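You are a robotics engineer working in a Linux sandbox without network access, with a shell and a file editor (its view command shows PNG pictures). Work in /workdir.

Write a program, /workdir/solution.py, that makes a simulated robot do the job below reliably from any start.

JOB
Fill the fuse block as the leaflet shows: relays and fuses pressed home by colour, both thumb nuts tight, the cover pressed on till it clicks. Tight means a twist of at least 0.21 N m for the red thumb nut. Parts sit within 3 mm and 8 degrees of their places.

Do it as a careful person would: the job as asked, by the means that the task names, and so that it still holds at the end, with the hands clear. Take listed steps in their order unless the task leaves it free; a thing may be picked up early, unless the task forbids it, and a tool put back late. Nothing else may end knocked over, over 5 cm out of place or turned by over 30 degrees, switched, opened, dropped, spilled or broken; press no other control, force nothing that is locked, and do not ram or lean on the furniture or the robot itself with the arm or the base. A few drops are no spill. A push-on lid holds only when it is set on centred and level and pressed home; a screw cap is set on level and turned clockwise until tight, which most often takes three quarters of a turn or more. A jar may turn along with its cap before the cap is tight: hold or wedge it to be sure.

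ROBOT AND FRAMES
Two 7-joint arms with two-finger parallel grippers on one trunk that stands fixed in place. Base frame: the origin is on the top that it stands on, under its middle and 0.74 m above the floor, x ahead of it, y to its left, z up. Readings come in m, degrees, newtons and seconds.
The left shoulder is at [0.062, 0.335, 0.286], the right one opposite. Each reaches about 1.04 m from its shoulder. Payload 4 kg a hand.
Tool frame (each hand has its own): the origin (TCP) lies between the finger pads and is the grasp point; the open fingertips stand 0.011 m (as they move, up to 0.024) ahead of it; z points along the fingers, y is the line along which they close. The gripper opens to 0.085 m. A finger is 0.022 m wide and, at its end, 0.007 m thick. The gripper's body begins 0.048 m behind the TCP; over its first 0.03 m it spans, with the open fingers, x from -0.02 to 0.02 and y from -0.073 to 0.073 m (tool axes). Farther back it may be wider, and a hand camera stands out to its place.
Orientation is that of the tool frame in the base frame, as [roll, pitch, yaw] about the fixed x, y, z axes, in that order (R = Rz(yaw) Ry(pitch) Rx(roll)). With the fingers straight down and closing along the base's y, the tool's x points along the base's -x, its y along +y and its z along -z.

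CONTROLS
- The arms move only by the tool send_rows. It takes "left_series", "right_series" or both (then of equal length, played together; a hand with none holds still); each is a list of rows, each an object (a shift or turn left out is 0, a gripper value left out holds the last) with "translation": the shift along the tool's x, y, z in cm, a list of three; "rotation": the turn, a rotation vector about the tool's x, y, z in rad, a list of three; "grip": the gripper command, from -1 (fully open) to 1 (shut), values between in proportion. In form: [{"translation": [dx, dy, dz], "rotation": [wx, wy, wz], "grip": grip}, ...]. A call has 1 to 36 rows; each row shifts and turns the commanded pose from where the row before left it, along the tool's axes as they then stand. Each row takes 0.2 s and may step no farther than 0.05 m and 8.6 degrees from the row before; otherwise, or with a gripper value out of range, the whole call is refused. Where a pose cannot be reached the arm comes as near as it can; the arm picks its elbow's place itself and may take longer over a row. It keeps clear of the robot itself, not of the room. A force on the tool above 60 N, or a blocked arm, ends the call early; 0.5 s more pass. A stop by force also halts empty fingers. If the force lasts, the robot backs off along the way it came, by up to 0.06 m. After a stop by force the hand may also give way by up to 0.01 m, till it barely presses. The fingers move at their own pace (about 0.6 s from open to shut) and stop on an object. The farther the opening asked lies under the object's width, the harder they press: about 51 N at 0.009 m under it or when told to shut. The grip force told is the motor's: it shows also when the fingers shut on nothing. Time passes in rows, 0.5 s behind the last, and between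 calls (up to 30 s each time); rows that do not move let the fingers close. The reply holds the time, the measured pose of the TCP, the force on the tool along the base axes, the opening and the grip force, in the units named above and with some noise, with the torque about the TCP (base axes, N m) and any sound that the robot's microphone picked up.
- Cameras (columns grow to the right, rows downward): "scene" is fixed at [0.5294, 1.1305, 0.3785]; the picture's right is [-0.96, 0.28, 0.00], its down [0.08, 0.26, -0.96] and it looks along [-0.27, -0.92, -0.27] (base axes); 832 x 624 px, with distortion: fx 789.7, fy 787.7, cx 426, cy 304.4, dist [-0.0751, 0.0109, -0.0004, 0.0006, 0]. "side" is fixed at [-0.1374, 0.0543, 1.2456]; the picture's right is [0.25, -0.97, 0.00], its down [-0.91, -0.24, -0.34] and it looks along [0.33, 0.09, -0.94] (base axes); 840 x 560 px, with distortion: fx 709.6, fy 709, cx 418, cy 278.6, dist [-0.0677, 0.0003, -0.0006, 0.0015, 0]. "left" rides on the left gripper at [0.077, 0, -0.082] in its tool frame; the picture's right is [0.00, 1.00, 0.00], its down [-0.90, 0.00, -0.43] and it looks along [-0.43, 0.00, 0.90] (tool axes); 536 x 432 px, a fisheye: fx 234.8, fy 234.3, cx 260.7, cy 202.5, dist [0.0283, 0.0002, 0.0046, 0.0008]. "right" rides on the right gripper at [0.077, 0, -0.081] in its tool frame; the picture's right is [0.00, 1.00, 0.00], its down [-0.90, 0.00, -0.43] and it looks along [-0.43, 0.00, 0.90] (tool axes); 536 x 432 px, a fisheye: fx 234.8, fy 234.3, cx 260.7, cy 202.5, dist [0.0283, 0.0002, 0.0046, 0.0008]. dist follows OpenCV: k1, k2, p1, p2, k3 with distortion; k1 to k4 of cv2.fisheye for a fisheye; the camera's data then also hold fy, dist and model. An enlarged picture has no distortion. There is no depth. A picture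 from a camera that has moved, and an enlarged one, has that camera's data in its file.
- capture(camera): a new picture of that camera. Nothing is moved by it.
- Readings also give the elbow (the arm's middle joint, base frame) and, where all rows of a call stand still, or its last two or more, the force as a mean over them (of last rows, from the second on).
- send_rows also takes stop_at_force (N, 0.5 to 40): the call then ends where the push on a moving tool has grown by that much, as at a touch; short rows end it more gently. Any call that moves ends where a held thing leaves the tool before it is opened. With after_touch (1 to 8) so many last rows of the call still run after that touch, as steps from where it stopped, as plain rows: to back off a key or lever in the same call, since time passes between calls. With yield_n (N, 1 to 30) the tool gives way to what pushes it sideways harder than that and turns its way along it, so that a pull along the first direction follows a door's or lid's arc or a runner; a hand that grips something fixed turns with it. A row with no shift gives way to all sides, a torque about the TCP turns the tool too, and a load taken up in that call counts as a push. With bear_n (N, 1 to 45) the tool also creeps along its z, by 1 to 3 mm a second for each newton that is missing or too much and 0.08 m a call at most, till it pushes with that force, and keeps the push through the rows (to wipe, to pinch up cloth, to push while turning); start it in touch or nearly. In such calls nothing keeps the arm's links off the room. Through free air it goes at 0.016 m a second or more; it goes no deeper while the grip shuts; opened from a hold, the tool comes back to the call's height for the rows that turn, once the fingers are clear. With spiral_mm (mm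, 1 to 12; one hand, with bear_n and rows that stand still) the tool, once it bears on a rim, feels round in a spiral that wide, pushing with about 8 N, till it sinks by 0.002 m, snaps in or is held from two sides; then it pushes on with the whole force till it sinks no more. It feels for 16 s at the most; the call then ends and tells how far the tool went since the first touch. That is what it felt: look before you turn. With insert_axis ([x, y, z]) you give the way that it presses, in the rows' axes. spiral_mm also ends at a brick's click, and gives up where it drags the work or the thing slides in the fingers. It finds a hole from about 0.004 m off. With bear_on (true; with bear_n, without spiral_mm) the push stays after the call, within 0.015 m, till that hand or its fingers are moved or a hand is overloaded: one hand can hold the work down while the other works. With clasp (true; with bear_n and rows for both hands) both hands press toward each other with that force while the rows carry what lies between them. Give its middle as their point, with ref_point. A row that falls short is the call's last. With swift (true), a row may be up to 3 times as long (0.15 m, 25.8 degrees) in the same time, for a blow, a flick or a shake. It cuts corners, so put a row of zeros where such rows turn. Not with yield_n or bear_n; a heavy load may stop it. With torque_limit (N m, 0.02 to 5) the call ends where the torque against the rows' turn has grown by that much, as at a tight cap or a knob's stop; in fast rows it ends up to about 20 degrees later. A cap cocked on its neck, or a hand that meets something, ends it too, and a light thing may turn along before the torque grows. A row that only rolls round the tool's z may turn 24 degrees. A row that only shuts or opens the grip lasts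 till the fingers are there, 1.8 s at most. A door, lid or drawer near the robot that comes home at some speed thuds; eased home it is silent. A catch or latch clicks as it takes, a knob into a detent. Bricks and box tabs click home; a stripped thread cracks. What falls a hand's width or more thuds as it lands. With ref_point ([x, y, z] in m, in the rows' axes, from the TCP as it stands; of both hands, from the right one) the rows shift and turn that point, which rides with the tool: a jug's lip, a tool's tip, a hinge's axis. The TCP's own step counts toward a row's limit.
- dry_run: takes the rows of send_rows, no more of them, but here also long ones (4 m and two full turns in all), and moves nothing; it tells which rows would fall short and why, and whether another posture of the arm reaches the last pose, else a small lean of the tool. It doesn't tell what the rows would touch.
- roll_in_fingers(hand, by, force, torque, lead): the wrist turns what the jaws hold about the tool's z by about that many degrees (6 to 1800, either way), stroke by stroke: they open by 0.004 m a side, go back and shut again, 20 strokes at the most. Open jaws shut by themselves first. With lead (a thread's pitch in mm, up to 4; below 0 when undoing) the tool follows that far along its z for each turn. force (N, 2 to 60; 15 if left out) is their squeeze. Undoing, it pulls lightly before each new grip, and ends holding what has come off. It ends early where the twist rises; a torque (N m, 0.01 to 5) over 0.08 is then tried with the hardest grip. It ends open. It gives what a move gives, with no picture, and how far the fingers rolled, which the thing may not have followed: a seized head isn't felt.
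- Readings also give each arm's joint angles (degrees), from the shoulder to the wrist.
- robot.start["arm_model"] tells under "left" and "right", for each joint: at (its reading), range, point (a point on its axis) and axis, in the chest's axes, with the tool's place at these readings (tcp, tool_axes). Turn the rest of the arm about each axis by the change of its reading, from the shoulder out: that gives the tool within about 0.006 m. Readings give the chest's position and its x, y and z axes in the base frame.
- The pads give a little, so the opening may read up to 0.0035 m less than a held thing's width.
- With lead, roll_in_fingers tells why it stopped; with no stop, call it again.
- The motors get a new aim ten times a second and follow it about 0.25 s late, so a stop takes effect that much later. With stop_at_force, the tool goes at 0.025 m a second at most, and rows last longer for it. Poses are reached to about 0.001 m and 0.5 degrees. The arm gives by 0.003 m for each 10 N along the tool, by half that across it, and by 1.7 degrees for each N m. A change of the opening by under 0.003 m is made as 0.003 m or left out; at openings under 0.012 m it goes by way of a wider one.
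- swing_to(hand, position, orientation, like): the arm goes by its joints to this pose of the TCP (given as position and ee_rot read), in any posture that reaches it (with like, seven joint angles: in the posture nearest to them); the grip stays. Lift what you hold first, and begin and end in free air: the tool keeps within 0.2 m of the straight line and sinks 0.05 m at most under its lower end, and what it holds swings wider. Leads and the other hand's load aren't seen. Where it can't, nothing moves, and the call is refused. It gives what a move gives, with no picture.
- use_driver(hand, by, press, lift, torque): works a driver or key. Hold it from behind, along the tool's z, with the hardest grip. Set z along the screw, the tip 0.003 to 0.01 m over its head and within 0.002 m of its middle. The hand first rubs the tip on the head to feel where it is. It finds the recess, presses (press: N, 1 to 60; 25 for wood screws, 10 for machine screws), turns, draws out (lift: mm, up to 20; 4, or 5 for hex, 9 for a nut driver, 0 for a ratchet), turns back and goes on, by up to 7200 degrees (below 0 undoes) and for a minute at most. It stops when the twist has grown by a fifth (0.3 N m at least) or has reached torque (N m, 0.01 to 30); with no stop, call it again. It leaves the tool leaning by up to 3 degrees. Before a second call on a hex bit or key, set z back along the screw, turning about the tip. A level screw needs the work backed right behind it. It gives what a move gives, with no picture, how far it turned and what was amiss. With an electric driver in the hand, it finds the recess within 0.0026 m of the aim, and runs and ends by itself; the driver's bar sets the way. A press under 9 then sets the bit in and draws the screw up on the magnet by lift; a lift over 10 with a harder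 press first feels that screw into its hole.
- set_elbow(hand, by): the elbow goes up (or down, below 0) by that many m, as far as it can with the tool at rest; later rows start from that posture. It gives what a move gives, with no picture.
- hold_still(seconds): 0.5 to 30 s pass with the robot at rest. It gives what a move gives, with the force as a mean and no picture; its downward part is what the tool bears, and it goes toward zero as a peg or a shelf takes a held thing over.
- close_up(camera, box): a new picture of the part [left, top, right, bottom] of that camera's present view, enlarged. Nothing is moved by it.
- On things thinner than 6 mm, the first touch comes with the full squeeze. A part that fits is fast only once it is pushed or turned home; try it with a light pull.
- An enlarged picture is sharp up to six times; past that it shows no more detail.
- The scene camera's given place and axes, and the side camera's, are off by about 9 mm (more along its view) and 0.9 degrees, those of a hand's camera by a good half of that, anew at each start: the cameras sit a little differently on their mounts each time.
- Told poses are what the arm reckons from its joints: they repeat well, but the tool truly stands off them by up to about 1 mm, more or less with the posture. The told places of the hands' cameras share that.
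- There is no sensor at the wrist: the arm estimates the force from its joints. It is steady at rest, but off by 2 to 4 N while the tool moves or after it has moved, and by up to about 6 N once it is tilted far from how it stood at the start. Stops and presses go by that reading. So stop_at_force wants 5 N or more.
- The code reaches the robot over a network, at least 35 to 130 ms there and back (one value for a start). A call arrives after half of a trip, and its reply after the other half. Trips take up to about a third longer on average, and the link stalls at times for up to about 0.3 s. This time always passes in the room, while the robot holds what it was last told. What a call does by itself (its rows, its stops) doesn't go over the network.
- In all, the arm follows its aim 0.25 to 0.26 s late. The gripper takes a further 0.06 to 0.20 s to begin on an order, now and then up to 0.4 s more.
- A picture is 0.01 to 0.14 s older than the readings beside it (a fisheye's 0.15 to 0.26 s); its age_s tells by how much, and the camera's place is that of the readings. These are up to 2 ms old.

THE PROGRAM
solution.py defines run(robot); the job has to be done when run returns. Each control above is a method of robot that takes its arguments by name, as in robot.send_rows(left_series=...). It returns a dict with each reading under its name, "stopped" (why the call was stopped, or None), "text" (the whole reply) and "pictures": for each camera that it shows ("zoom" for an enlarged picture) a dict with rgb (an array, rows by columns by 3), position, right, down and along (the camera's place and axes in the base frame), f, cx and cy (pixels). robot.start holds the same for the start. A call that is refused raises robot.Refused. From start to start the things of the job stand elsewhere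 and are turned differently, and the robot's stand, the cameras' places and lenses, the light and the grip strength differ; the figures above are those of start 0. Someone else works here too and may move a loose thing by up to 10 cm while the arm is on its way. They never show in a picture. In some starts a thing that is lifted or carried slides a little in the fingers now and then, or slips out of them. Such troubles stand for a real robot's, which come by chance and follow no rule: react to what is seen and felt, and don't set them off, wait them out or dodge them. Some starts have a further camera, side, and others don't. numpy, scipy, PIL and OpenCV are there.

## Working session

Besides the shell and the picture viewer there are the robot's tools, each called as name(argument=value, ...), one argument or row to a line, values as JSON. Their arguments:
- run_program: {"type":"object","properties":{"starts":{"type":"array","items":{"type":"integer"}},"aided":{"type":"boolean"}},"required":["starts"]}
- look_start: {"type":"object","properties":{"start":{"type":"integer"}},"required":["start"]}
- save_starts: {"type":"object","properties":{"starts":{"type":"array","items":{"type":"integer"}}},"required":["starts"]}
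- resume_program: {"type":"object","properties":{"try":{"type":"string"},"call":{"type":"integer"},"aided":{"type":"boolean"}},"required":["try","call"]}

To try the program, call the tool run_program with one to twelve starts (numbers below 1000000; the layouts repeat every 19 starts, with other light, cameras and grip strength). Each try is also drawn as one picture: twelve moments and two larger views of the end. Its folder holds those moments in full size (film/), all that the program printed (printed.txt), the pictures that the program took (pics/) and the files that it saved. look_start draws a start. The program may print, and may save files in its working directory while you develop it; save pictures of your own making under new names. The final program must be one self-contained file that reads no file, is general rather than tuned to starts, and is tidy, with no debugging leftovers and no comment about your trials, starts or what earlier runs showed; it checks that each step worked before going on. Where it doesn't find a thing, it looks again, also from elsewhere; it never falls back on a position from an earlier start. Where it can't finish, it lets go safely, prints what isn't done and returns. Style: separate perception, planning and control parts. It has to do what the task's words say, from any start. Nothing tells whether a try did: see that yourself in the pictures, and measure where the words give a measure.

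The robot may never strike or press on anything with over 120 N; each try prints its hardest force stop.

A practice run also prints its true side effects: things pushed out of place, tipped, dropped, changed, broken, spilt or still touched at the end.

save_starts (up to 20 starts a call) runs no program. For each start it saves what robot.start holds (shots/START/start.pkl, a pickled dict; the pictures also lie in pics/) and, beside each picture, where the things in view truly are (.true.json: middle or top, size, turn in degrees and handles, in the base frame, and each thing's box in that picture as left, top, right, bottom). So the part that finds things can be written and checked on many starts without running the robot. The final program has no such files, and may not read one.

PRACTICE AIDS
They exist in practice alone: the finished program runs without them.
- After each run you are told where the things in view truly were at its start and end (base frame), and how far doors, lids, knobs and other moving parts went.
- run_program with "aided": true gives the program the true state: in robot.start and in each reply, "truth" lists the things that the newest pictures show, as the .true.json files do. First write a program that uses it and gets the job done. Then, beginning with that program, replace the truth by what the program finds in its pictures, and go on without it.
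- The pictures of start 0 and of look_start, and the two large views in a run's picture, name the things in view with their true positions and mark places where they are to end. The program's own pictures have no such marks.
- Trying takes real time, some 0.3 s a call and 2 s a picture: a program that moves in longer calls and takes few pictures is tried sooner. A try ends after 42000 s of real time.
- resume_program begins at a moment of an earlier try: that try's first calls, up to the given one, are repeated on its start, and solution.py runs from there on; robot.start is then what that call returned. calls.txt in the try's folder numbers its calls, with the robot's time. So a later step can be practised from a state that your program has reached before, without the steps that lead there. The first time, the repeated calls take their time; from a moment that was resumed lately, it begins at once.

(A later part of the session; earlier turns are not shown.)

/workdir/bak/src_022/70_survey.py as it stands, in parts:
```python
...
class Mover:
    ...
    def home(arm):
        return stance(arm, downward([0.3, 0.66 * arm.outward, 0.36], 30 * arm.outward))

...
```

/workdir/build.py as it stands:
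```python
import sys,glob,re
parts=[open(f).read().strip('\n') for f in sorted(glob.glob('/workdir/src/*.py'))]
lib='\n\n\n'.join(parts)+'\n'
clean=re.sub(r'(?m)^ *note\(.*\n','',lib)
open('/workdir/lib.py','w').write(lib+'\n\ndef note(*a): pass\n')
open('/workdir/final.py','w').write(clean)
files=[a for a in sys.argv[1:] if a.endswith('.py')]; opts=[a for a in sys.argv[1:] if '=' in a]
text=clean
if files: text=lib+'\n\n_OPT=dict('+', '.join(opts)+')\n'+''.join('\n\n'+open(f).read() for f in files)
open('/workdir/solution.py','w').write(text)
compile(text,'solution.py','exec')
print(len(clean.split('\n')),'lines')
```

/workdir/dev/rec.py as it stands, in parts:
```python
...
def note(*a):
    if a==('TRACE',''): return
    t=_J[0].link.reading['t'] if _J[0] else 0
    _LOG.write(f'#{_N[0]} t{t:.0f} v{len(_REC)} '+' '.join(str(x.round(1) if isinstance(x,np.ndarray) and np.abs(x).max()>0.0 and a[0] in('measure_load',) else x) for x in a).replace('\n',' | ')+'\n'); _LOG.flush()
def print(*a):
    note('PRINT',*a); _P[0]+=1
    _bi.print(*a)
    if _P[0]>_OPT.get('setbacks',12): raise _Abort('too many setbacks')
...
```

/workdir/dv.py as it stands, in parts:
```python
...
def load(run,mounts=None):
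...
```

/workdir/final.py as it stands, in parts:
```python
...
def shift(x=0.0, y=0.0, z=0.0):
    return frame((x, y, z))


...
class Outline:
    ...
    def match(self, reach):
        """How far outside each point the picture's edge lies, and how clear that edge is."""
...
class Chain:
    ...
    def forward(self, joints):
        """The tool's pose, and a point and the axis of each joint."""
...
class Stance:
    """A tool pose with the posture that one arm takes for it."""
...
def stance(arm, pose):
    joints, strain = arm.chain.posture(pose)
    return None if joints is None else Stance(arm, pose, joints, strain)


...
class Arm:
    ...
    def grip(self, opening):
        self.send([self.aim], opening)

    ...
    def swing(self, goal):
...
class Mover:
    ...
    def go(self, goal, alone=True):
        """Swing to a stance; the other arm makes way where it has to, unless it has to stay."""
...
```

```bash
cd /workdir && cat src/74_fitting.py src/40_kin.py
```

```text
# ======================================================================================
# Control: putting parts into their seats
# ======================================================================================

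NUT_TORQUE = 0.3    # N m; tight is 0.21
NUT_PITCH = 1.25    # mm
HOME = 3 * MM       # how far over its seat a part may seem to be when it is home
PUSHES = (12, 20, 27, 33, 39, 45, 51)   # N
FEELING_OFFSETS = [(0, 0), (1.7, 0), (-1.7, 0), (0, 1.7), (0, -1.7)]    # mm


class Fitter:
    """Sets the part in a hand into its seat, makes it fast and checks that it is."""

    def __init__(self, scene, planner, mover, handler):
        self.scene, self.planner, self.mover, self.handler = scene, planner, mover, handler

    def fill(self, seat):
        if self.scene.on_stud(self.scene.loose_for(seat)[0], seat):
            self.tighten_again(seat)
        else:
            self.fit(self.handler.fetch(seat), seat)

    def fit(self, arm, seat):
        misses = 0
        for _ in range(6):
            pose = self.hover(arm, seat)
            with arm.reaching_in(upward(arm.aim)):
                goal = self.line_up(arm, seat, pose)
                clicks = arm.link.clicks
                if goal is not None and (self.feel_in if seat.kind is BLADE else self.lower_in)(arm, goal):
                    part = replace(arm.load, pose=goal)
                    fast = self.make_fast(arm, goal, clicks)
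                    arm.let_go(arm.load_width + RELEASE)
                    break
            misses += goal is not None
            if misses == 3:
                self.planner.tried.append(tool_for(arm, goal, 0))
                raise Setback(f'the {arm.load} does not go in')
            if seat.kind is not COVER:
                self.handler.inspect(arm)
        else:
            raise Setback(f'the {arm.load} does not stay put in the fingers')
        self.confirm(arm, seat, part, fast)

    def hover(self, arm, seat):
        """Carry the part over its seat; returns the pose on the block that it is to end in."""
        pose, _ = self.planner.seating(arm, seat, arm.load_grip)
        if pose is None:
            raise Setback(f'the {arm.side} arm cannot seat the {arm.load} as it is held')
        try:
            self.mover.go(stance(arm, tool_for(arm, self.scene.block @ pose, HOVER)))
        except Setback:
            self.planner.tried.append(tool_for(arm, self.scene.block @ pose, 0))
            raise
        check_hold(arm)
        return pose

    def line_up(self, arm, seat, pose):
        """See the part and its seat in one view. Returns the pose to end in; None if the part has slid."""
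        goal = self.scene.block @ pose
        arm.slide(tool_for(arm, goal, seat.kind.engage + 12 * MM), 0.02, rest=2)
        view, unmoved = measure_load(arm, [arm], 0.11)
        in_front = [part.body for part in (arm.load_in_place, *self.scene.fitted.values())]
        block = local_block(view, self.scene.block, goal[:3, 3], in_front)
        note('line_up', seat.label, arm.side, 'lean %.0f' % np.degrees(np.arccos(min(1, -arm.pose[2, 2]))), 'block', None if block is None else ((block - self.scene.block)[:3, 3] / MM).round(1))
        return first_of(block, self.scene.block) @ pose if unmoved else None

    @staticmethod
    def lower_in(arm, goal):
        """Lower a part into its seat, if need be feeling round for it. Tells whether it went in."""
        engage = arm.load.kind.engage
        arm.slide(tool_for(arm, goal, engage + 3 * MM), 4 * MM, rest=1, stop_at_force=TOUCH)
        for options in ({}, {'spiral_mm': 4}):
            arm.bear(10, 1.8, **options)
            check_hold(arm)
            note('lowered', ((arm.load_in_place.pose - goal)[:3, 3] / MM).round(1))
            if (arm.load_in_place.pose - goal)[2, 3] < engage - 2.5 * MM:
                return True
        return False

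    @staticmethod
    def feel_in(arm, goal):
        """Try a short-pinned fuse at and around its seat: the contacts yield to a push, the socket's top does not."""
        engage, clicks = arm.load.kind.engage, arm.link.clicks
        for offset in FEELING_OFFSETS:
            place = goal @ shift(*np.array(offset) * MM)
            arm.slide(tool_for(arm, place, engage + 3 * MM), 4 * MM, rest=1, stop_at_force=TOUCH)
            arm.follow([tool_for(arm, place, engage + 0.5 * MM)] * 2)
            sunk = arm.press((4, 12, 20))
            check_hold(arm)
            note('felt', offset, 'sunk %.1f' % (sunk / MM), ((arm.load_in_place.pose - goal)[:3, 3] / MM).round(1))
            if sunk > 0.9 * MM or arm.link.clicks > clicks:
                return True
            arm.follow([shift(z=4 * MM) @ arm.aim])
        return False

    def make_fast(self, arm, goal, clicks):
        """Tighten a nut, or press a push fit until it has clicked and lies flush. Tells whether it is fast."""
        if arm.load.kind is MAIN:
            return True
        if arm.load.kind is NUT:
            return self.tighten(arm, goal)
        arm.press(PUSHES if arm.link.clicks == clicks else PUSHES[:3])
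        return arm.link.clicks > clicks

    @staticmethod
    def tighten(arm, goal):
        """Screw a nut on, going down with it after each round of strokes. Tells whether it is tight."""
        start, travel, turns = arm.pose[:3, 3], (arm.load_in_place.pose - goal)[2, 3] - MM, 0.0
        with contextlib.suppress(Setback):
            for _ in range(6):
                degrees, tight = arm.roll(1800, NUT_TORQUE, NUT_PITCH)
                note('rolled', degrees, (arm.pose[:3, 3] - start) / MM)
                if tight or not degrees:
                    return tight
                turns += degrees / 360
                arm.grip(arm.load_width + 2 * RELEASE)
                lower = start - min(turns * NUT_PITCH * MM, max(travel, 0)) * UP
                arm.slide(frame(lower, arm.aim[:3, :3]), 4 * MM, rest=1, stop_at_force=TOUCH)
        return False

    def tighten_again(self, seat):
        """Take a new grip on a nut that is on its stud but not yet tight."""
        pick = self.handler.approach(seat)
        arm, goal = pick.arm, self.scene.block @ seat.pose
        with arm.reaching_in(UP):
            arm.slide(pick.drawn_back(25 * MM), 0.02)
            self.handler.close_in(arm, pick.drawn_back(12 * MM), pick.part, pick.grip)
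            tight = self.tighten(arm, goal)
            arm.let_go(arm.load_width + RELEASE)
        self.scene.loose.remove(pick.part)
        self.confirm(arm, seat, replace(pick.part, pose=goal), tight)

    def confirm(self, arm, seat, part, fast):
        """Look whether a part that has been let go is home. Of a push fit, a click tells more than the picture."""
        seen = self.look_at(arm, part)
        if seat.kind in (MAIN, NUT):
            home = fast and is_home(seen, part)
        elif fast:
            home = True
            if not is_home(seen, part):
                self.press_top(arm, part, 0)
        else:
            home = seen is not None and any(self.press_top(arm, replace(part, pose=seen), along) for along in (0, 0.33, -0.33))
        if not home:
            self.scene.loose += [] if seen is None else [replace(part, pose=seen)]
            raise Setback(f'the {part} is not home')
        self.scene.fitted[seat] = part

    def look_at(self, arm, part):
        """The pose in which a part stands in its seat, or None if it is not there."""
        shape, bodies, views = part.kind.shape, self.scene.bodies(), [close_look(arm, part, 0.08)]
        poses = [fit_pose(shape, shift(z=lift) @ part.pose, views, (0.5, 0.5, 2, 3, 3, 1), bodies)
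                 for lift in np.arange(0, part.kind.engage, 2.5 * MM)]
        pose, quality = best_of(shape, poses, views, bodies)
        note('look_at', part, 'off', ((pose - part.pose)[:3, 3] / MM).round(1), 'ang %.1f q %.2f' % (gap_between(pose, part.pose)[1], quality))
        return pose if quality > 0.5 else None

    @staticmethod
    def press_top(arm, part, along):
        """Press with the shut fingertips on a part's top, some share of its length off the middle. Tells whether it clicked."""
        top, clicks = carry(part.pose, [along * part.kind.size[0], 0, part.kind.shape.high[2]]), arm.link.clicks
        lower_end = np.clip(-arm.aim[2, 0] / 0.1, -1, 1) * (PAD_WIDTH / 2 - 2 * MM)
        touching = frame(top, arm.aim[:3, :3]) @ shift(x=-lower_end, z=-tip_reach(0))
        arm.grip(0)
        with arm.reaching_in(upward(touching)):
            arm.slide(above(touching, 15 * MM), 0.02)
            arm.follow(straight(arm.aim, touching, 4 * MM) + [touching], stop_at_force=TOUCH)
            arm.press((5, *PUSHES))
        return arm.link.clicks > clicks


def is_home(seen, part):
    return seen is not None and (seen - part.pose)[2, 3] < HOME


def tool_for(arm, goal, height):
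    """The tool's pose with the part in the hand at some height over a goal."""
    return shift(z=height) @ goal @ invert(arm.load.pose)
# ======================================================================================
# Planning: the arms' postures
# ======================================================================================

class Chain:
    """One arm as a chain of seven joint axes. Joint angles are in degrees."""
    JOINT_GIVE = np.array([1, 1, 1, 1, 2, 2, 2]) * 0.053    # degrees for each N m
    TOOL_GIVE = np.array([0.17, 0.17, 0.35]) * MM           # for each N, along the tool's axes

    def __init__(self, model, chest):
        self.at = np.array(model['at'])
        self.low, self.high = np.array(model['range']).T
        self.points = carry(chest, model['point'])
        self.axes = unit(np.array(model['axis']) @ chest[:3, :3].T)
        tool_axes = Rotation.from_matrix(np.array(model['tool_axes']).T).as_matrix()
        self.tool = chest @ frame(model['tcp'], tool_axes)
        self.crosses = [np.cross(np.eye(3), axis) for axis in self.axes]
        self.stretched, points, axes = self.forward(np.zeros(7))
        self.signs = np.sign(axes[range(7), [2, 1, 2, 1, 2, 1, 2]])
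        self.shoulder = np.r_[points[0, :2], points[1, 2]]
        self.links = np.diff([*points[1::2, 2], self.stretched[2, 3]])

    def forward(self, joints):
        """The tool's pose, and a point and the axis of each joint."""
        axes_now, origin = np.eye(3), np.zeros(3)
        points, axes = np.empty((7, 3)), np.empty((7, 3))
        for i, angle in enumerate(np.radians(joints - self.at)):
            cross = self.crosses[i]
            points[i], axes[i] = axes_now @ self.points[i] + origin, axes_now @ self.axes[i]
            axes_now = axes_now @ (np.eye(3) + np.sin(angle) * cross
                                   + (1 - np.cos(angle)) * cross @ cross)
            origin = points[i] - axes_now @ self.points[i]
        return frame(origin, axes_now) @ self.tool, points, axes

    def misreckoning(self, joints, offsets):
        """How the tool stands off its told pose for some offsets of the joints' readings, as a motion in the base frame."""
        return self.forward(joints + offsets)[0] @ invert(self.forward(joints)[0])

    def rough_postures(self, pose, swivel):
        """The postures of an arm without side offsets, for a given third joint angle."""
        upper, fore, hand = self.links
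        wrist = pose[:3, 3] - pose[:3, 2] * hand - self.shoulder
        bend = (wrist @ wrist - upper ** 2 - fore ** 2) / (2 * upper * fore)
        if abs(bend) > 1:
            return []
        elbow = np.arccos(bend)
        a, b, c = carry(turn('z', swivel), [fore * np.sin(elbow), 0, upper + fore * bend])
        if abs(wrist[2]) > np.hypot(a, c):
            return []
        lift = np.arccos(wrist[2] / np.hypot(a, c)) - np.arctan2(a, c)
        pan = np.arctan2(wrist[1], wrist[0]) - np.arctan2(b, a * np.cos(lift) + c * np.sin(lift))
        pan, lift, elbow = np.degrees([pan, lift, elbow])
        forearm = turn('z', pan) @ turn('y', lift) @ turn('z', swivel) @ turn('y', elbow)
        rest = forearm[:3, :3].T @ pose[:3, :3] @ self.stretched[:3, :3].T
        roll, pitch, spin = np.degrees([np.arctan2(rest[1, 2], rest[0, 2]),
                                        np.arccos(np.clip(rest[2, 2], -1, 1)),
                                        np.arctan2(rest[2, 1], -rest[2, 0])])
        return [(np.array([pan, lift, swivel, elbow, *wrist_joints]) * self.signs + 180) % 360 - 180
                for wrist_joints in ((roll, pitch, spin), (roll + 180, -pitch, spin + 180))]

    def polish(self, joints, pose):
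        """The nearby posture that reaches the pose exactly, or None."""
        for _ in range(6):
            now, points, axes = self.forward(joints)
            error = np.r_[pose[:3, 3] - now[:3, 3], now[:3, :3] @ rotation_of(invert(now) @ pose)]
            if np.abs(error).max() < 3e-4:
                return joints
            jacobian = np.vstack([np.cross(axes, now[:3, 3] - points).T, axes.T])
            joints = joints + np.degrees(
                jacobian.T @ np.linalg.solve(jacobian @ jacobian.T + 1e-5 * np.eye(6), error))
        return None

    def strain(self, joints):
        """How awkward a posture is: near a joint's end or a singularity, twisted or far across."""
        room = np.minimum(joints - self.low, self.high - joints)
        if room.min() < 3:
            return np.inf
        return (np.sum(np.maximum(0, 16 - room) ** 2) / 20 + abs(joints[2]) / 12
                + max(0, 25 - abs(joints[5])) / 5 + max(0, 30 - joints[3]) / 5
                + 4 * (joints[5] < 0) + max(0, joints[0] - 60) / 6)

    def posture(self, pose):
        """The easiest posture for a tool pose and its strain; (None, inf) out of reach."""
        found = []
        for swivels in ((0,), (-20, 20, -40, 40, -60, 60)):
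            found += [q for swivel in swivels for q in self.rough_postures(pose, swivel)]
            found.sort(key=self.strain)
            if not found or self.strain(found[0]) < 2:
                break
        joints = self.polish(found[0], pose) if found else None
        if joints is None or self.strain(joints) == np.inf:
            return None, np.inf
        return joints, self.strain(joints)

    def sag(self, joints, force):
        """How a force on the fingertips moves the tool, as a motion in the base frame."""
        tool, points, axes = self.forward(joints)
        torques = np.cross(axes, carry(tool, [0, 0, 0.03]) - points) @ force
        bent = self.forward(joints + self.JOINT_GIVE * torques)[0]
        return bent @ frame(self.TOOL_GIVE * (force @ tool[:3, :3])) @ invert(tool)

    def spine(self, joints):
        """Points along the arm from its shoulder to its gripper."""
        tool, points, _ = self.forward(joints)
        corners = [*points[1::2], carry(tool, [0, 0, -0.14])]
        return np.vstack([np.linspace(a, b, 9) for a, b in zip(corners, corners[1:])])
```

```bash
cd /workdir && ls runs | tail -15 && cat dev/rec.py | head -120
```

```text
057_start207
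057_start212
057_start213
058_start199
058_start200
058_start201
058_start202
058_start203
058_start204
058_start205
058_start206
058_start207
058_start208
058_start212
058_start213
import pickle as _pk, time as _tm, traceback as _tb, sys as _sys, builtins as _bi, glob as _gl
def heading_of(pose): return np.degrees(np.arctan2(pose[1, 0], pose[0, 0]))
_REC=[]; _LOG=open('log.txt','w'); _J=[None]; _N=[0]; _SN={}; _P=[0]; _TR=[None]; _T0=_tm.time()
np.set_printoptions(precision=3,suppress=True,linewidth=200)
class _Abort(Exception): pass
def note(*a):
    if a==('TRACE',''): return
    t=_J[0].link.reading['t'] if _J[0] else 0
    _LOG.write(f'#{_N[0]} t{t:.0f} v{len(_REC)} '+' '.join(str(x.round(1) if isinstance(x,np.ndarray) and np.abs(x).max()>0.0 and a[0] in('measure_load',) else x) for x in a).replace('\n',' | ')+'\n'); _LOG.flush()
def print(*a):
    note('PRINT',*a); _P[0]+=1
    _bi.print(*a)
    if _P[0]>_OPT.get('setbacks',12): raise _Abort('too many setbacks')
def _stack(): return [f.name for f in _tb.extract_stack()][-12:-2]
def _pt(p): return (p.kind.name,p.colour,p.pose.copy(),p.quality)
def _state():
    sc=_J[0].scene
    return dict(block=sc.block,tray=sc.tray,fixtures=[(None,p) if s in(TRUNK,ARM_BASE,LEAFLET,WALL) else ((s.low,s.high),p) for s,p in sc.fixtures],loose=[_pt(p) for p in sc.loose],fitted={SEATS.index(s):_pt(p) for s,p in sc.fitted.items()},
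      loads={a.side:(_pt(a.load),a.load_width) for a in _J[0].arms if a.load})
_KEEP=('overview','calibrate','locate','search','approach','take_up','hand_over','take_over','inspect','set_down','line_up','look_at','check_tray','find_cover')
class _Spy:
    def __init__(s,r,start): s._r=r; s.start=start; s.Refused=r.Refused
    def __getattr__(s,n):
        def f(**k):
            _N[0]+=1; r=getattr(s._r,n)(**k)
            if r.get('pictures') and 'truth' in r: _TR[0]=r['truth']
            return r
        return f
_view_of=Arm.view_of
def _rec_view_of(self,pic):
    v=_view_of(self,pic)
    if pic is not self.link.robot.start['pictures'][self.side]:
        meta={k:x for k,x in pic.items() if k!='rgb'}; st=_stack()
        _REC.append(dict(tag='wide' if 'overview' in st else '/'.join(n for n in st if n in _KEEP),meta=meta,png=cv2.imencode('.jpg',pic['rgb'],[cv2.IMWRITE_JPEG_QUALITY,98,cv2.IMWRITE_JPEG_SAMPLING_FACTOR,cv2.IMWRITE_JPEG_SAMPLING_FACTOR_444])[1],tool=self.pose,opening=self.opening,side=self.side,joints=self.joints,t=self.link.reading['t'],
            partner=(self.partner.opening,self.partner.pose),state=_state(),truth=_TR[0]))
    return v
Arm.view_of=_rec_view_of
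def _err(part,axes=np.eye(3)):
    T=_TR[0]
    if not T or part.kind in(NUT,COVER): return ''
    T=T['things'] if isinstance(T,dict) else T
    c=carry(part.pose,np.mean(part.kind.shape.bounds,0)); T=[t for t in T if 'centre' in t]
    if not T: return ''
    t=min(T,key=lambda t:np.linalg.norm(c-t['centre']))
    return 'err %s tilt %s/%.0f'%(((c-t['centre'])@axes/MM).round(1),t.get('tilt'),np.degrees(np.arccos(np.clip(part.pose[2,2],-1,1))))
_act=Link.act
def _rec_act(self,control,**k):
    try: r=_act(self,control,**k)
    except Refusal as e: note('    REFUSED',k.get('hand'),np.round(k.get('position',0),3),np.round(k.get('like',0)),str(e)[:300]); raise
    extra=[l for l in r['text'].split('\n') if l.strip() and not re.match(r'(t:|left_|right_|chest|(left|right) joints allow|stops so far|hardest press)',l)]
    if extra or 'bear_n' in k:
        side=k.get('hand') or ('left' if 'left_series' in k else 'right')
        note('   ',control,side,*[f'{a}={b}' for a,b in k.items() if a in('bear_n','spiral_mm','stop_at_force')],'F',r[side+'_force'],'w',r[side+'_opening'],*extra)
    if r['t']>_OPT.get('tmax',3500): _OPT['tmax']=1e9; raise _Abort('too long')
    return r
Link.act=_rec_act
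def _wrap(cls,name,show):
    f=getattr(cls,name)
    def _w(self,*a,**k):
        t0=_tm.process_time(); r=f(self,*a,**k); s=show(r,self,*a)
        if s: note(name,s,'cpu %.1f'%(_tm.process_time()-t0) if _tm.process_time()-t0>2 else '')
        return r
    setattr(cls,name,_w)
_wrap(Planner,'pick_for',lambda p,_,seat:p and f'== {seat}: {p.arm.side} {p.purpose} at {p.part.middle} q{p.part.quality:.2f} up {p.part.pose[2,2]:.2f} lean {np.degrees(np.arccos(min(1,-p.pose[2,2]))):.0f} gripcost {p.grip.cost:.1f}')
_wrap(Planner,'resting_place',lambda p,*a:f'{p.part.middle}')
_wrap(Surveyor,'calibrate',lambda ok,s:f'{ok} '+str(s.scene.block[:2,3]/MM)+' '.join(str(a.offsets.round(2)) for a in s.arms if ok))
_wrap(Surveyor,'begin',lambda _,s:f'wall {s.scene.fixtures[4][1][0,3]:.3f} {len(s.scene.loose)} {[(k.name,c) for k,c in s.scene.lacking()]}')
_ml=measure_load
def measure_load(arm,*a):
    r=_ml(arm,*a); e=_err(arm.load_in_place,arm.pose[:3,:3])
    if e: note('      held',e)
    return r
_fill=Job.fill
def _rec_fill(self,seat):
    i=SEATS.index(seat)
    if i>_OPT.get('until',99): raise _Abort('until')
    _SN[_N[0]]=dict(seat=i,state=_state(),aims={a.side:a.aim for a in self.arms},corr={a.side:a.correction for a in self.arms},busy=self.link.busy.side)
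    note('snapshot seat',i,'real %.0f'%(_tm.time()-_T0))
    return _fill(self,seat)
Job.fill=_rec_fill
def _restore(J,d,call):
    K={k.name:k for k in LOOSE_KINDS+(COVER,)}; mk=lambda t:Part(K[t[0]],t[1],t[2],t[3]); sn=d['snaps'].get(call) or dict(state=d['_st'],aims={a.side:a.pose for a in J.arms},busy='left',seat=0); st=sn['state']; sc=J.scene
    sc.fixtures=[([TRUNK,ARM_BASE,ARM_BASE,LEAFLET,WALL][k] if b is None else Shape([box(*(b[1]-b[0])[:2]/MM,b[0][2]/MM,b[1][2]/MM)],10),p) for k,(b,p) in enumerate(st['fixtures'])]
    sc.block,sc.tray,sc.loose,sc.fitted=st['block'],st['tray'],[mk(p) for p in st['loose']],{SEATS[k]:mk(p) for k,p in st['fitted'].items()}
    sc.bench=Overhead.__new__(Overhead); sc.bench.bench=sc.bench.seen=d['bench']
    if not any(s is WALL for s,_ in sc.fixtures): sc.fixtures.insert(4,(WALL,spot_wall(sc.bench)))
    for a in J.arms:
        a.mount,a.gains,a.offsets=d['mounts'][a.side],d['gains'][a.side],d.get('offsets',{}).get(a.side,np.zeros(7))
        a.correction=sn['corr'][a.side] if 'corr' in sn else a.chain.misreckoning(a.joints,a.offsets); a.aim=sn['aims'][a.side] if 'corr' in sn else a.pose
        if a.side in st['loads']: a.load,a.load_width=mk(st['loads'][a.side][0]),st['loads'][a.side][1]
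        if a.side==sn['busy']: J.link.busy=a
    J.surveyor.begin=lambda:None
    f=J.fill; J.fill=lambda seat:f(seat) if SEATS.index(seat)>=sn['seat'] else None
    _N[0]=call
def run(robot):
    start=robot.start; d=None
    if 'resume' in _OPT:
        d=_pk.load(open(_gl.glob('/workdir/runs/%s*/rec.pkl'%_OPT['resume'][0])[0],'rb'))
        if len(_OPT['resume'])>2: d['_st']=d['views'][_OPT['resume'][2]]['state']
        del d['views']
        start={**d['start'],**{k:v for k,v in start.items() if k!='pictures'},'arm_model':d['start']['arm_model']}
    J=_J[0]=Job(_Spy(robot,start))
    if d: _restore(J,d,_OPT['resume'][1])
    try: (globals().get('_test') or Job.do)(J)
    except _Abort as e: note('ABORT',e); _bi.print('ABORT',e)
    except Exception: note('CRASH',_tb.format_exc()); _bi.print(_tb.format_exc()[-900:])
    finally:
        note('END real %.0f cpu %.0f'%(_tm.time()-_T0,_tm.process_time()))
        _pk.dump(dict(views=_REC,mounts={a.side:a.mount for a in J.arms},blocks={a.side:J.scene.block for a in J.arms},offsets={a.side:a.offsets for a in J.arms},gains={a.side:a.gains for a in J.arms},end=_state(),snaps=_SN,
            bench=J.scene.bench.bench if J.scene.bench else None,start={k:v for k,v in start.items() if k!='truth'}),open('rec.pkl','wb'))
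```

```bash
cd /workdir && cat dev/sc.py; for d in runs/058_*; do echo $d $(grep -ci refus $d/calls.txt) ; done; grep -i refus runs/058_start212/calls.txt | head -12 | cut -c1-260
```

```text
"""offline scene from a recorded run"""
from dev.emul import *
def world_at(run,i):
    d=pickle.load(open(sorted(glob.glob(f'runs/{run}*/rec.pkl'))[-1],'rb'))
    class R: Refused=RuntimeError; start=d['start']
    link=Link(R); L=Arm(link,'left'); Rr=Arm(link,'right'); L.partner,Rr.partner=Rr,L
    sc=mkscene(d,i); sc.bench=Overhead.__new__(Overhead); sc.bench.bench=sc.bench.seen=d['bench']
    r=d['views'][i]
    for a in (L,Rr):
        a.mount,a.block=d['mounts'][a.side],d['blocks'][a.side]
        if a.side==r['side']: put(a,r['joints'],r['opening'])
        else: put(a,stance(a,r['partner'][1]).joints,r['partner'][0])
        if a.side in r['state']['loads']: a.load,a.load_width=mkpart(r['state']['loads'][a.side][0]),r['state']['loads'][a.side][1]
    return L,Rr,sc,d
runs/058_start199 0
runs/058_start200 0
runs/058_start201 0
runs/058_start202 0
runs/058_start203 0
runs/058_start204 0
runs/058_start205 0
runs/058_start206 0
runs/058_start207 0
runs/058_start208 0
runs/058_start212 0
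runs/058_start213 0
```

```bash
cd /workdir && for d in runs/058_*; do grep -H REFUSED $d/log.txt | cut -c6-230; done | sed 's/swing_to was refused://; s/log.txt//' | cut -c1-210
```

```text
058_start199/:#237 t778 v50     REFUSED left [0.42  0.001 0.149] [ 17.  32.   0. 119. -76.  44. 138.]  it found no way there; nothing moved
058_start199/:#238 t778 v50     REFUSED left [0.42  0.001 0.149] [ 17.  32.   0. 119. -76.  44. 138.]  it found no way there; nothing moved
058_start199/:#330 t978 v66     REFUSED left [ 0.42  -0.008  0.157] [ 18.  31.   0. 118. -75.  44. -45.]  it found no way there; nothing moved
058_start199/:#331 t978 v66     REFUSED left [ 0.42  -0.008  0.157] [ 18.  31.   0. 118. -75.  44. -45.]  it found no way there; nothing moved
058_start199/:#333 t984 v66     REFUSED left [ 0.42  -0.008  0.157] [ 18.  31.   0. 118. -75.  44. -45.]  it found no way there; nothing moved
058_start199/:#335 t986 v66     REFUSED left [ 0.42  -0.008  0.157] [ 18.  31.   0. 118. -75.  44. -45.]  it found no way there; nothing moved
058_start199/:#633 t1550 v120     REFUSED left [0.164 0.363 0.143] [-84.  33. -20. 135. -11.  60. 163.]  it found no way there; nothing moved
058_start199/:#635 t1554 v120     REFUSED left [0.164 0.363 0.143] [-84.  33. -20. 135. -11.  60. 163.]  it found no way there; nothing moved
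058_start199/:#637 t1558 v120     REFUSED left [0.164 0.363 0.143] [-84.  33. -20. 135. -11.  60. 163.]  it found no way there; nothing moved
058_start199/:#638 t1558 v120     REFUSED left [0.225 0.29  0.34 ] [-48.  -2.   0. 123. -29.  99. 167.]  it found no way there; nothing moved
058_start200/:#715 t1670 v135     REFUSED left [0.42  0.02  0.141] [ 14.  33.   0. 120. -76.  45. -39.]  it found no way there; nothing moved
058_start200/:#717 t1678 v135     REFUSED left [0.42  0.02  0.141] [ 14.  33.   0. 120. -76.  45. -39.]  it found no way there; nothing moved
058_start200/:#718 t1678 v135     REFUSED left [ 0.355 -0.001  0.22 ] [ 34.   9.   0. 132. -77.  22. -97.]  it found no way there; nothing moved
058_start200/:#720 t1680 v135     REFUSED left [0.42  0.02  0.141] [ 14.  33.   0. 120. -76.  45. -39.]  it found no way there; nothing moved
058_start203/:#588 t1500 v113     REFUSED left [ 0.289 -0.079  0.22 ] [  55.   15.   -0.  112.  -16.   33. -156.]  it found no way there; nothing moved
058_start203/:#589 t1500 v113     REFUSED left [ 0.289 -0.079  0.22 ] [  55.   15.   -0.  112.  -16.   33. -156.]  it found no way there; nothing moved
058_start203/:#736 t1791 v137     REFUSED right [ 0.215 -0.235  0.22 ] [ 42.   9.   0. 121.   6.  75. 102.]  it found no way there; nothing moved
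058_start203/:#737 t1791 v137     REFUSED right [ 0.215 -0.235  0.22 ] [ 42.   9.   0. 121.   6.  75. 102.]  it found no way there; nothing moved
058_start203/:#738 t1791 v137     REFUSED right [ 0.18  -0.087  0.22 ] [ 62.  35. -20.  95.  16.  97.   2.]  it found no way there; nothing moved
058_start203/:#836 t2019 v154     REFUSED left [0.42  0.021 0.141] [ 14.  33.   0. 120. -76.  45. -39.]  it found no way there; nothing moved
058_start203/:#837 t2019 v154     REFUSED left [0.42  0.021 0.141] [ 14.  33.   0. 120. -76.  45. -39.]  it found no way there; nothing moved
058_start203/:#838 t2019 v154     REFUSED left [0.357 0.001 0.22 ] [  31.   10.    0.  127.  -62.   27. -101.]  it found no way there; nothing moved
058_start203/:#840 t2022 v154     REFUSED left [0.42  0.021 0.141] [ 14.  33.   0. 120. -76.  45. -39.]  it found no way there; nothing moved
058_start204/:#152 t455 v37     REFUSED left [ 0.304 -0.082  0.22 ] [  43.   14.    0.  130.  -96.   26. -153.]  it found no way there; nothing moved
058_start204/:#153 t455 v37     REFUSED left [ 0.304 -0.082  0.22 ] [  43.   14.    0.  130.  -96.   26. -153.]  it found no way there; nothing moved
058_start204/:#672 t1535 v125     REFUSED left [0.42  0.02  0.142] [ 14.  33.   0. 120. -76.  45. 141.]  it found no way there; nothing moved
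058_start204/:#673 t1535 v125     REFUSED left [0.42  0.02  0.142] [ 14.  33.   0. 120. -76.  45. 141.]  it found no way there; nothing moved
058_start206/:#607 t1416 v114     REFUSED right [ 0.422 -0.019  0.142] [ 14.  33.   0. 120. -76.  45. 161.]  it found no way there; nothing moved
058_start206/:#608 t1416 v114     REFUSED right [ 0.422 -0.019  0.142] [ 14.  33.   0. 120. -76.  45. 161.]  it found no way there; nothing moved
058_start212/:#264 t797 v53     REFUSED right [ 0.422 -0.013  0.154] [ 16.  31.   0. 119. -74.  45. -44.]  it found no way there; nothing moved
058_start212/:#265 t797 v53     REFUSED right [ 0.422 -0.013  0.154] [ 16.  31.   0. 119. -74.  45. -44.]  it found no way there; nothing moved
058_start212/:#267 t803 v53     REFUSED right [ 0.422 -0.013  0.154] [ 16.  31.   0. 119. -74.  45. -44.]  it found no way there; nothing moved
058_start212/:#269 t805 v53     REFUSED right [ 0.422 -0.013  0.154] [ 16.  31.   0. 119. -74.  45. -44.]  it found no way there; nothing moved
058_start212/:#656 t1582 v149     REFUSED left [0.42  0.02  0.142] [ 14.  33.   0. 120. -76.  45. -39.]  it found no way there; nothing moved
058_start212/:#657 t1582 v149     REFUSED left [0.42  0.02  0.142] [ 14.  33.   0. 120. -76.  45. -39.]  it found no way there; nothing moved
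058_start212/:#658 t1582 v149     REFUSED left [ 0.335 -0.011  0.22 ] [  36.    9.    0.  128.  -61.   25. -103.]  it found no way there; nothing moved
058_start212/:#660 t1585 v149     REFUSED left [0.42  0.02  0.142] [ 14.  33.   0. 120. -76.  45. -39.]  it found no way there; nothing moved
```

```bash
cd /workdir && grep -n -B8 -A10 REFUSED runs/058_start212/log.txt | cut -c1-260 | head -60
```

```text
93-#245 t766 v50    press 20 [-0.1  0.3 -2.5] [1.0, 0.8, 21.0]
94-#246 t768 v50     send_rows left F [2.6, 0.0, 22.3] w 0.028 heard: snap
95-#246 t768 v50    press 27 [ 0.1  0.3 -6.4] [2.6, 0.0, 22.3]
96-#247 t769 v50    press 33 [ 0.2  0.1 -7.6] [0.3, 0.7, 37.9]
97-#251 t773 v51 look_at black relay off [ 0.2  0.4 -0.2] ang 0.8 q 0.95
98-#251 t773 v51 snapshot seat 7 real 949
99-#251 t773 v51 pick_for == grey relay (SPARK): right pass at [0.422 0.082 0.014] q0.77 up -0.00 lean 0 gripcost 0.2 cpu 2.3
100-#262 t795 v53 shut right w 28.0 for 28.0
101:#264 t797 v53     REFUSED right [ 0.422 -0.013  0.154] [ 16.  31.   0. 119. -74.  45. -44.] swing_to was refused: it found no way there; nothing moved
102:#265 t797 v53     REFUSED right [ 0.422 -0.013  0.154] [ 16.  31.   0. 119. -74.  45. -44.] swing_to was refused: it found no way there; nothing moved
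103:#267 t803 v53     REFUSED right [ 0.422 -0.013  0.154] [ 16.  31.   0. 119. -74.  45. -44.] swing_to was refused: it found no way there; nothing moved
104:#269 t805 v53     REFUSED right [ 0.422 -0.013  0.154] [ 16.  31.   0. 119. -74.  45. -44.] swing_to was refused: it found no way there; nothing moved
105-#271 t813 v53     swing_to right F [-0.6, 0.2, 0.1] w 0.0 heard: thud stopped (right hand): the held thing left the tool; the commanded pose is now the measured one
106-#271 t813 v53 PRINT grey relay (SPARK): the right arm was stopped: stopped (right hand): the held thing left the tool; the commanded pose is now the measured one
107-#271 t813 v53 snapshot seat 7 real 990
108-#272 t817 v53     swing_to right F [-0.4, 0.1, 1.2] w 0.0 heard: thud
109-#343 t948 v77 PRINT grey relay (SPARK): no such part is to be seen
110-#343 t948 v77 snapshot seat 7 real 1207
111-#470 t1270 v119 PRINT grey relay (SPARK): no such part is to be seen
112-#470 t1270 v119 snapshot seat 8 real 1778
113-#470 t1270 v119 pick_for == orange maxi fuse (40 A): right fit at [ 0.326 -0.057  0.029] q0.97 up 1.00 lean 10 gripcost 3.6 
114-#479 t1282 v121 shut right w 8.8 for 8.9
--
199-#635 t1539 v146    press 27 [ 0.2  0.  -0.7] [-0.5, -1.9, 26.8]
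200-#636 t1540 v146     send_rows right F [0.8, -1.6, 28.8] w 0.0053 heard: snap
201-#636 t1540 v146    press 33 [ 0.3 -0.2 -5.4] [0.8, -1.6, 28.8]
202-#637 t1542 v146    press 39 [ 0.4 -0.2 -5.5] [-1.0, -3.5, 42.0]
203-#641 t1546 v147 look_at blue blade fuse off [ 0.4  0.1 -0.2] ang 1.0 q 0.90
204-#641 t1546 v147 snapshot seat 14 real 2143
205-#641 t1546 v147 pick_for == beige blade fuse (5 A): left pass at [ 0.094 -0.097  0.003] q0.91 up -0.00 lean 0 gripcost 4.2 cpu 2.0
206-#653 t1572 v149 shut left w 18.5 for 18.2
207:#656 t1582 v149     REFUSED left [0.42  0.02  0.142] [ 14.  33.   0. 120. -76.  45. -39.] swing_to was refused: it found no way there; nothing moved
208:#657 t1582 v149     REFUSED left [0.42  0.02  0.142] [ 14.  33.   0. 120. -76.  45. -39.] swing_to was refused: it found no way there; nothing moved
209:#658 t1582 v149     REFUSED left [ 0.335 -0.011  0.22 ] [  36.    9.    0.  128.  -61.   25. -103.] swing_to was refused: it found no way there; nothing moved
210:#660 t1585 v149     REFUSED left [0.42  0.02  0.142] [ 14.  33.   0. 120. -76.  45. -39.] swing_to was refused: it found no way there; nothing moved
211-#670 t1607 v151 measure_load left 2 moved [-0.2 -0.1  0.6] ang 4.1 q 0.79
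212-#670 t1607 v151       held err [1.1 0.4 0.4] tilt 43/49
213-#673 t1609 v153 measure_load left 2 moved [-1.4  0.2  0.8] ang 6.7 q 0.87
214-#673 t1609 v153       held err [-0.3  0.7  1.5] tilt 43/42
215-#676 t1613 v153 shut right w 5.3 for 5.1
216-#683 t1630 v154 measure_load right 1 moved [-0.3 -0.  -0. ] ang 0.3 q 0.74
217-#683 t1630 v154       held err [-0.8  0.6  0.1] tilt 0/0
218-#683 t1630 v154 line_up 5 A right lean 0 block None
219-#686 t1633 v154    press 4 [ 0.1 -0.  -0.2] [0.9, -0.2, 4.2]
220-#687 t1635 v154    press 12 [ 0.1  0.2 -1.7] [0.8, 1.8, 11.1]
```

```bash
cd /workdir && sed -n 248,272p runs/058_start212/calls.txt | cut -c1-330; ls runs/058_start212 | head
```

```text
248 770.2 s swing_to
249 771.2 s send_rows
250 773.4 s send_rows
251 773.5 s close_up
252 776.9 s send_rows
253 781.2 s swing_to
254 784.4 s swing_to
255 787.6 s swing_to
256 788.6 s send_rows
257 788.7 s close_up
258 790.8 s send_rows
259 790.9 s close_up
260 792.1 s send_rows
261 793.5 s send_rows
262 794.9 s send_rows
263 797.1 s send_rows
264 803.1 s swing_to
265 804.8 s swing_to
266 809.1 s swing_to
267 812.8 s swing_to
268 817.4 s swing_to
269 818.3 s send_rows
270 818.4 s close_up
271 820.8 s swing_to
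272 821.8 s send_rows
calls.txt
film
film.png
log.txt
pics
printed.txt
rec.pkl
solution.py
```

```bash
cd /workdir && python build.py && cat > /tmp/ref.py <<'E'
from dev.sc import *
import re
for run in ['058_start212','058_start206','058_start200','058_start204','058_start199','058_start203']:
    d=pickle.load(open(f'runs/{run}/rec.pkl','rb'))
    seen=set()
    for l in open(f'runs/{run}/log.txt'):
        m=re.match(r'#(\d+) t\d+ v(\d+)\s+REFUSED (\w+) \[(.*?)\] \[(.*?)\]',l)
        if not m: continue
        v=int(m[2])
        if v in seen: continue
        seen.add(v)
        r=d['views'][v-1]
        print(run,'v',v,m[3],'goal',m[4],'|',m[5],' last view by',r['side'],r['tag'][-20:],r['joints'].round(),'tool',r['tool'][:3,3].round(2),'partner',r['partner'][1][:3,3].round(2))
E
./py /tmp/ref.py; grep -n "TRUNK\|ARM_BASE" src/*.py | head
```

```text
2781 lines
058_start212 v 53 right goal  0.422 -0.013  0.154 |  16.  31.   0. 119. -74.  45. -44.  last view by right take_up [ 48.  47.  -0.  83.   0.  50. 105.] tool [0.42 0.08 0.07] partner [0.3  0.66 0.36]
058_start212 v 149 left goal 0.42  0.02  0.142 |  14.  33.   0. 120. -76.  45. -39.  last view by left take_up [ 64.  44. -36. 107.  38.  42.  35.] tool [ 0.08 -0.1   0.05] partner [ 0.3  -0.66  0.36]
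058_start206 v 114 right goal  0.422 -0.019  0.142 |  14.  33.   0. 120. -76.  45. 161.  last view by right take_up [ 65.  38. -17. 110.  18.  34. -56.] tool [0.16 0.08 0.05] partner [0.3  0.66 0.36]
058_start200 v 135 left goal 0.42  0.02  0.141 |  14.  33.   0. 120. -76.  45. -39.  last view by left take_up [ 63.  37. -17. 113.  19.  33.  14.] tool [ 0.16 -0.06  0.05] partner [ 0.42 -0.07  0.19]
058_start204 v 37 left goal  0.304 -0.082  0.22  |   43.   14.    0.  130.  -96.   26. -153.  last view by left take_up [ 65.  47. -20.  88.  20.  49.  58.] tool [ 0.18 -0.18  0.06] partner [ 0.3  -0.66  0.36]
058_start204 v 125 left goal 0.42  0.02  0.142 |  14.  33.   0. 120. -76.  45. 141.  last view by left take_up [ 62.  30. -15. 131.  20.  21. -35.] tool [0.14 0.03 0.05] partner [ 0.3  -0.66  0.36]
058_start199 v 50 left goal 0.42  0.001 0.149 |  17.  32.   0. 119. -76.  44. 138.  last view by left take_up [ 45.  37.  -0. 108.  -0.  35. -58.] tool [0.37 0.02 0.05] partner [ 0.3  -0.66  0.36]
058_start199 v 66 left goal  0.42  -0.008  0.157 |  18.  31.   0. 118. -75.  44. -45.  last view by left take_up [68. 58.  1. 60. -1. 62. 70.] tool [ 0.3  -0.26  0.05] partner [ 0.3  -0.66  0.36]
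058_start199 v 120 left goal 0.164 0.363 0.143 | -84.  33. -20. 135. -11.  60. 163.  last view by left hand_over/take_over [  11.   27.   -3.  121.  -68.   44. -140.] tool [0.41 0.04 0.17] partner [ 0.42 -0.02  0.14]
058_start203 v 113 left goal  0.289 -0.079  0.22  |   55.   15.   -0.  112.  -16.   33. -156.  last view by left take_up [ 68.  47. -19.  90.  19.  47. 132.] tool [ 0.16 -0.18  0.05] partner [ 0.3  -0.66  0.36]
058_start203 v 137 right goal  0.215 -0.235  0.22  |  42.   9.   0. 121.   6.  75. 102.  last view by right take_up [  18.   49.   22.  123.    1.   52. -156.] tool [ 0.22 -0.4   0.04] partner [0.3  0.66 0.36]
058_start203 v 154 left goal 0.42  0.021 0.141 |  14.  33.   0. 120. -76.  45. -39.  last view by left take_up [ 62.  37. -17. 114.  20.  32.  57.] tool [ 0.17 -0.06  0.05] partner [ 0.3  -0.66  0.36]
src/20_things.py:237:TRUNK = Shape([disc(104, 0, 45), box(72, 72, 40, 90), box(200, 56, 86, 107, -25),
src/20_things.py:239:ARM_BASE = Shape([disc(106, 0, 345)], 10)
src/38_parts.py:153:        dull = [(TRUNK, UPRIGHT), *(part.body for part in self.covers)] + [(BLOCK, self.scene.block)] * (not thorough)
src/44_grips.py:207:        from_robot = room(way[-1:], [body for body in bodies if body[0] in (ARM_BASE, TRUNK)], 12 * MM)
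src/80_job.py:16:        self.scene = Scene([(TRUNK, UPRIGHT), *((ARM_BASE, shift(*arm.chain.shoulder[:2])) for arm in self.arms)])
```

```bash
cd /workdir && cat build.py | head -40; ls dev; cat > dev/t_swing.py <<'E'
def _test(J):
    L,R=J.arms; rb=J.link.robot
    def to(a,q):
        q=np.array(q,float); P=a.chain.forward(q)[0]
        try: a.swing(Stance(a,P,q,0)); return 'ok '+str((a.joints-q).round())+' t%.1f'%J.link.reading['t']
        except Setback as e: return 'NO '+str(e)[-50:]
    J.mover.go(L.home)
    R.grip(0.028)
    goal=[16,31,0,119,-74,45,-44]
    P=shift(z=0.045)@R.chain.forward(np.array([48,47,0,83,0,50,105.]))[0]; s=stance(R,P).joints
    for name,start in [('pick',s),('pick j7=0',np.r_[s[:6],0]),('pick j7=-44',np.r_[s[:6],-44]),('half',(s+goal)/2),('high',stance(R,shift(z=0.15)@P).joints),('home',R.home.joints)]:
        for g in (goal,[16,28,0,119,-74,45,-44],[16,31,0,119,-74,45,105]):
            r=to(R,start)
            if r[:2]!='ok':
                to(R,R.home.joints); r=to(R,start)
            note(name,np.round(start),r[:2],'->',g,to(R,g))
E
python build.py dev/rec.py dev/t_swing.py
```

```text
import sys,glob,re
parts=[open(f).read().strip('\n') for f in sorted(glob.glob('/workdir/src/*.py'))]
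lib='\n\n\n'.join(parts)+'\n'
clean=re.sub(r'(?m)^ *note\(.*\n','',lib)
open('/workdir/lib.py','w').write(lib+'\n\ndef note(*a): pass\n')
open('/workdir/final.py','w').write(clean)
files=[a for a in sys.argv[1:] if a.endswith('.py')]; opts=[a for a in sys.argv[1:] if '=' in a]
text=clean
if files: text=lib+'\n\n_OPT=dict('+', '.join(opts)+')\n'+''.join('\n\n'+open(f).read() for f in files)
open('/workdir/solution.py','w').write(text)
compile(text,'solution.py','exec')
print(len(clean.split('\n')),'lines')
audit.py
ba.py
between.py
cal1.py
cal2.py
cal3.py
cal4.py
cal5.py
cal6.py
cal7.py
colours.py
det.py
ed.py
emul.py
ends.py
ov.py
ovh.py
pic.py
plan.py
rec.py
sc.py
scale.py
scale2.py
scale3.py
shades.py
stiff.py
t_blade.py
t_blade2.py
t_blade3.py
t_blade4.py
t_blade5.py
t_corner.py
t_data.py
t_drag.py
t_drop.py
t_fish.py
t_hand.py
t_nut.py
t_probe.py
t_roll.py
t_self.py
t_survey.py
t_take.py
t_wig.py
tips1.py
tone.py
wall1.py
2781 lines
```

run_program(
  starts=[212],
  aided=true,
)

```text
start 212: the program ran to its end; ended at 211 s after 38 calls; force stops 0; side effects: none; picture: runs/059_start212/film.png
truly, at the start (base frame, m): main fuse middle [0.333, -0.156, 0.028], turned -90.0 degrees; black plug-in relay middle [0.383, -0.072, 0.025], turned -90.0 degrees; grey plug-in relay middle [0.417, 0.085, 0.014], turned 153.0 degrees; green plug-in relay middle [0.383, -0.12, 0.025], turned -90.0 degrees; black plug-in relay middle [0.383, -0.168, 0.025], turned -90.0 degrees; grey plug-in relay middle [0.383, -0.024, 0.025], turned -90.0 degrees; orange maxi fuse middle [0.325, -0.056, 0.023], turned -90.0 degrees; blue maxi fuse middle [0.325, 0.028, 0.023], turned -90.0 degrees; green maxi fuse middle [0.325, -0.098, 0.023], turned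 -90.0 degrees; red maxi fuse middle [0.325, -0.014, 0.023], turned -90.0 degrees; red blade fuse middle [0.269, -0.055, 0.021], turned -90.0 degrees; blue blade fuse middle [0.137, 0.128, 0.002], turned -174.0 degrees; beige blade fuse middle [0.09, -0.099, 0.002], turned 114.0 degrees; yellow blade fuse middle [0.131, 0.036, 0.002], turned 21.0 degrees; blue blade fuse middle [0.196, -0.113, 0.002], turned 176.0 degrees; green blade fuse middle [0.174, -0.018, 0.002], turned -175.0 degrees
truly, at the end (base frame, m): main fuse middle [0.333, -0.156, 0.028], turned -90.0 degrees; black plug-in relay middle [0.383, -0.072, 0.025], turned -90.0 degrees; grey plug-in relay middle [0.417, 0.085, 0.014], turned 153.0 degrees; green plug-in relay middle [0.383, -0.12, 0.025], turned -90.0 degrees; black plug-in relay middle [0.383, -0.168, 0.025], turned -90.0 degrees; grey plug-in relay middle [0.383, -0.024, 0.025], turned -90.0 degrees; orange maxi fuse middle [0.325, -0.056, 0.023], turned -90.0 degrees; blue maxi fuse middle [0.325, 0.028, 0.023], turned -90.0 degrees; green maxi fuse middle [0.325, -0.098, 0.023], turned -90.0 degrees; red maxi fuse middle [0.325, -0.014, 0.023], turned -90.0 degrees; red blade fuse middle [0.269, -0.055, 0.021], turned -90.0 degrees; blue blade fuse middle [0.137, 0.128, 0.002], turned -174.0 degrees; beige blade fuse middle [0.09, -0.099, 0.002], turned 114.0 degrees; yellow blade fuse middle [0.131, 0.036, 0.002], turned 21.0 degrees; blue blade fuse middle [0.196, -0.113, 0.002], turned 176.0 degrees; green blade fuse middle [0.174, -0.018, 0.002], turned -175.0 degrees
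```

```bash
cd /workdir && python build.py && cut -c1-200 runs/059_start212/log.txt | grep -v REFUSED
```

```text
2781 lines
#4 t20 v0 pick [ 48.  43.   0.  81.  -0.  56. 105.] ok -> [16, 31, 0, 119, -74, 45, -44] ok [ 0. -0.  0.  0. -0.  0.  0.] t20.0
#6 t37 v0 pick [ 48.  43.   0.  81.  -0.  56. 105.] ok -> [16, 28, 0, 119, -74, 45, -44] ok [-0.  0. -0. -0. -0.  0.  0.] t36.6
#8 t49 v0 pick [ 48.  43.   0.  81.  -0.  56. 105.] ok -> [16, 31, 0, 119, -74, 45, 105] ok [-2.  0. -2. -0.  1. -1. -1.] t49.3
#10 t60 v0 pick j7=0 [48. 43.  0. 81. -0. 56.  0.] ok -> [16, 31, 0, 119, -74, 45, -44] ok [-0.  0. -0.  0.  0. -0. -0.] t59.9
#12 t69 v0 pick j7=0 [48. 43.  0. 81. -0. 56.  0.] ok -> [16, 28, 0, 119, -74, 45, -44] ok [ 0.  0.  0.  0. -0.  0.  1.] t69.1
#14 t80 v0 pick j7=0 [48. 43.  0. 81. -0. 56.  0.] ok -> [16, 31, 0, 119, -74, 45, 105] ok [-2.  0. -2.  0.  0. -1. -0.] t79.7
#16 t92 v0 pick j7=-44 [ 48.  43.   0.  81.  -0.  56. -44.] ok -> [16, 31, 0, 119, -74, 45, -44] ok [-0. -0. -0. -0.  0. -0. -0.] t92.4
#18 t102 v0 pick j7=-44 [ 48.  43.   0.  81.  -0.  56. -44.] ok -> [16, 28, 0, 119, -74, 45, -44] ok [-1.  0. -1. -0.  0. -0. -0.] t101.5
#20 t114 v0 pick j7=-44 [ 48.  43.   0.  81.  -0.  56. -44.] ok -> [16, 31, 0, 119, -74, 45, 105] ok [-1.  0. -1. -0.  1. -1. -1.] t114.2
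#22 t123 v0 half [ 32.  37.   0. 100. -37.  50.  31.] ok -> [16, 31, 0, 119, -74, 45, -44] ok [-0.  0. -0. -0.  0. -0. -0.] t123.3
#24 t132 v0 half [ 32.  37.   0. 100. -37.  50.  31.] ok -> [16, 28, 0, 119, -74, 45, -44] ok [ 0.  0.  0. -0.  0.  0.  0.] t132.4
#26 t141 v0 half [ 32.  37.   0. 100. -37.  50.  31.] ok -> [16, 31, 0, 119, -74, 45, 105] ok [-1.  0. -2.  0.  1. -1. -1.] t141.4
#28 t154 v0 high [ 48.  35.   0.  67.  -0.  78. 105.] ok -> [16, 31, 0, 119, -74, 45, -44] ok [ 0.  0.  0.  0. -1.  0.  1.] t154.2
#30 t171 v0 high [ 48.  35.   0.  67.  -0.  78. 105.] ok -> [16, 28, 0, 119, -74, 45, -44] ok [-0.  0. -0. -0.  1.  0. -0.] t170.7
#32 t183 v0 high [ 48.  35.   0.  67.  -0.  78. 105.] ok -> [16, 31, 0, 119, -74, 45, 105] ok [-0. -0. -1.  0. -0. -1.  0.] t183.4
#34 t193 v0 home [-54.  13.   0.  82.  -0.  85.  24.] ok -> [16, 31, 0, 119, -74, 45, -44] ok [-1. -0. -2.  0.  0. -1. -0.] t192.8
#36 t202 v0 home [-54.  13.   0.  82.  -0.  85.  24.] ok -> [16, 28, 0, 119, -74, 45, -44] ok [-1.  0. -1. -0.  0. -0. -0.] t201.8
#38 t211 v0 home [-54.  13.   0.  82.  -0.  85.  24.] ok -> [16, 31, 0, 119, -74, 45, 105] ok [-1.  0. -2.  0.  0. -1. -0.] t211.1
#38 t211 v0 END real 142 cpu 1
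```

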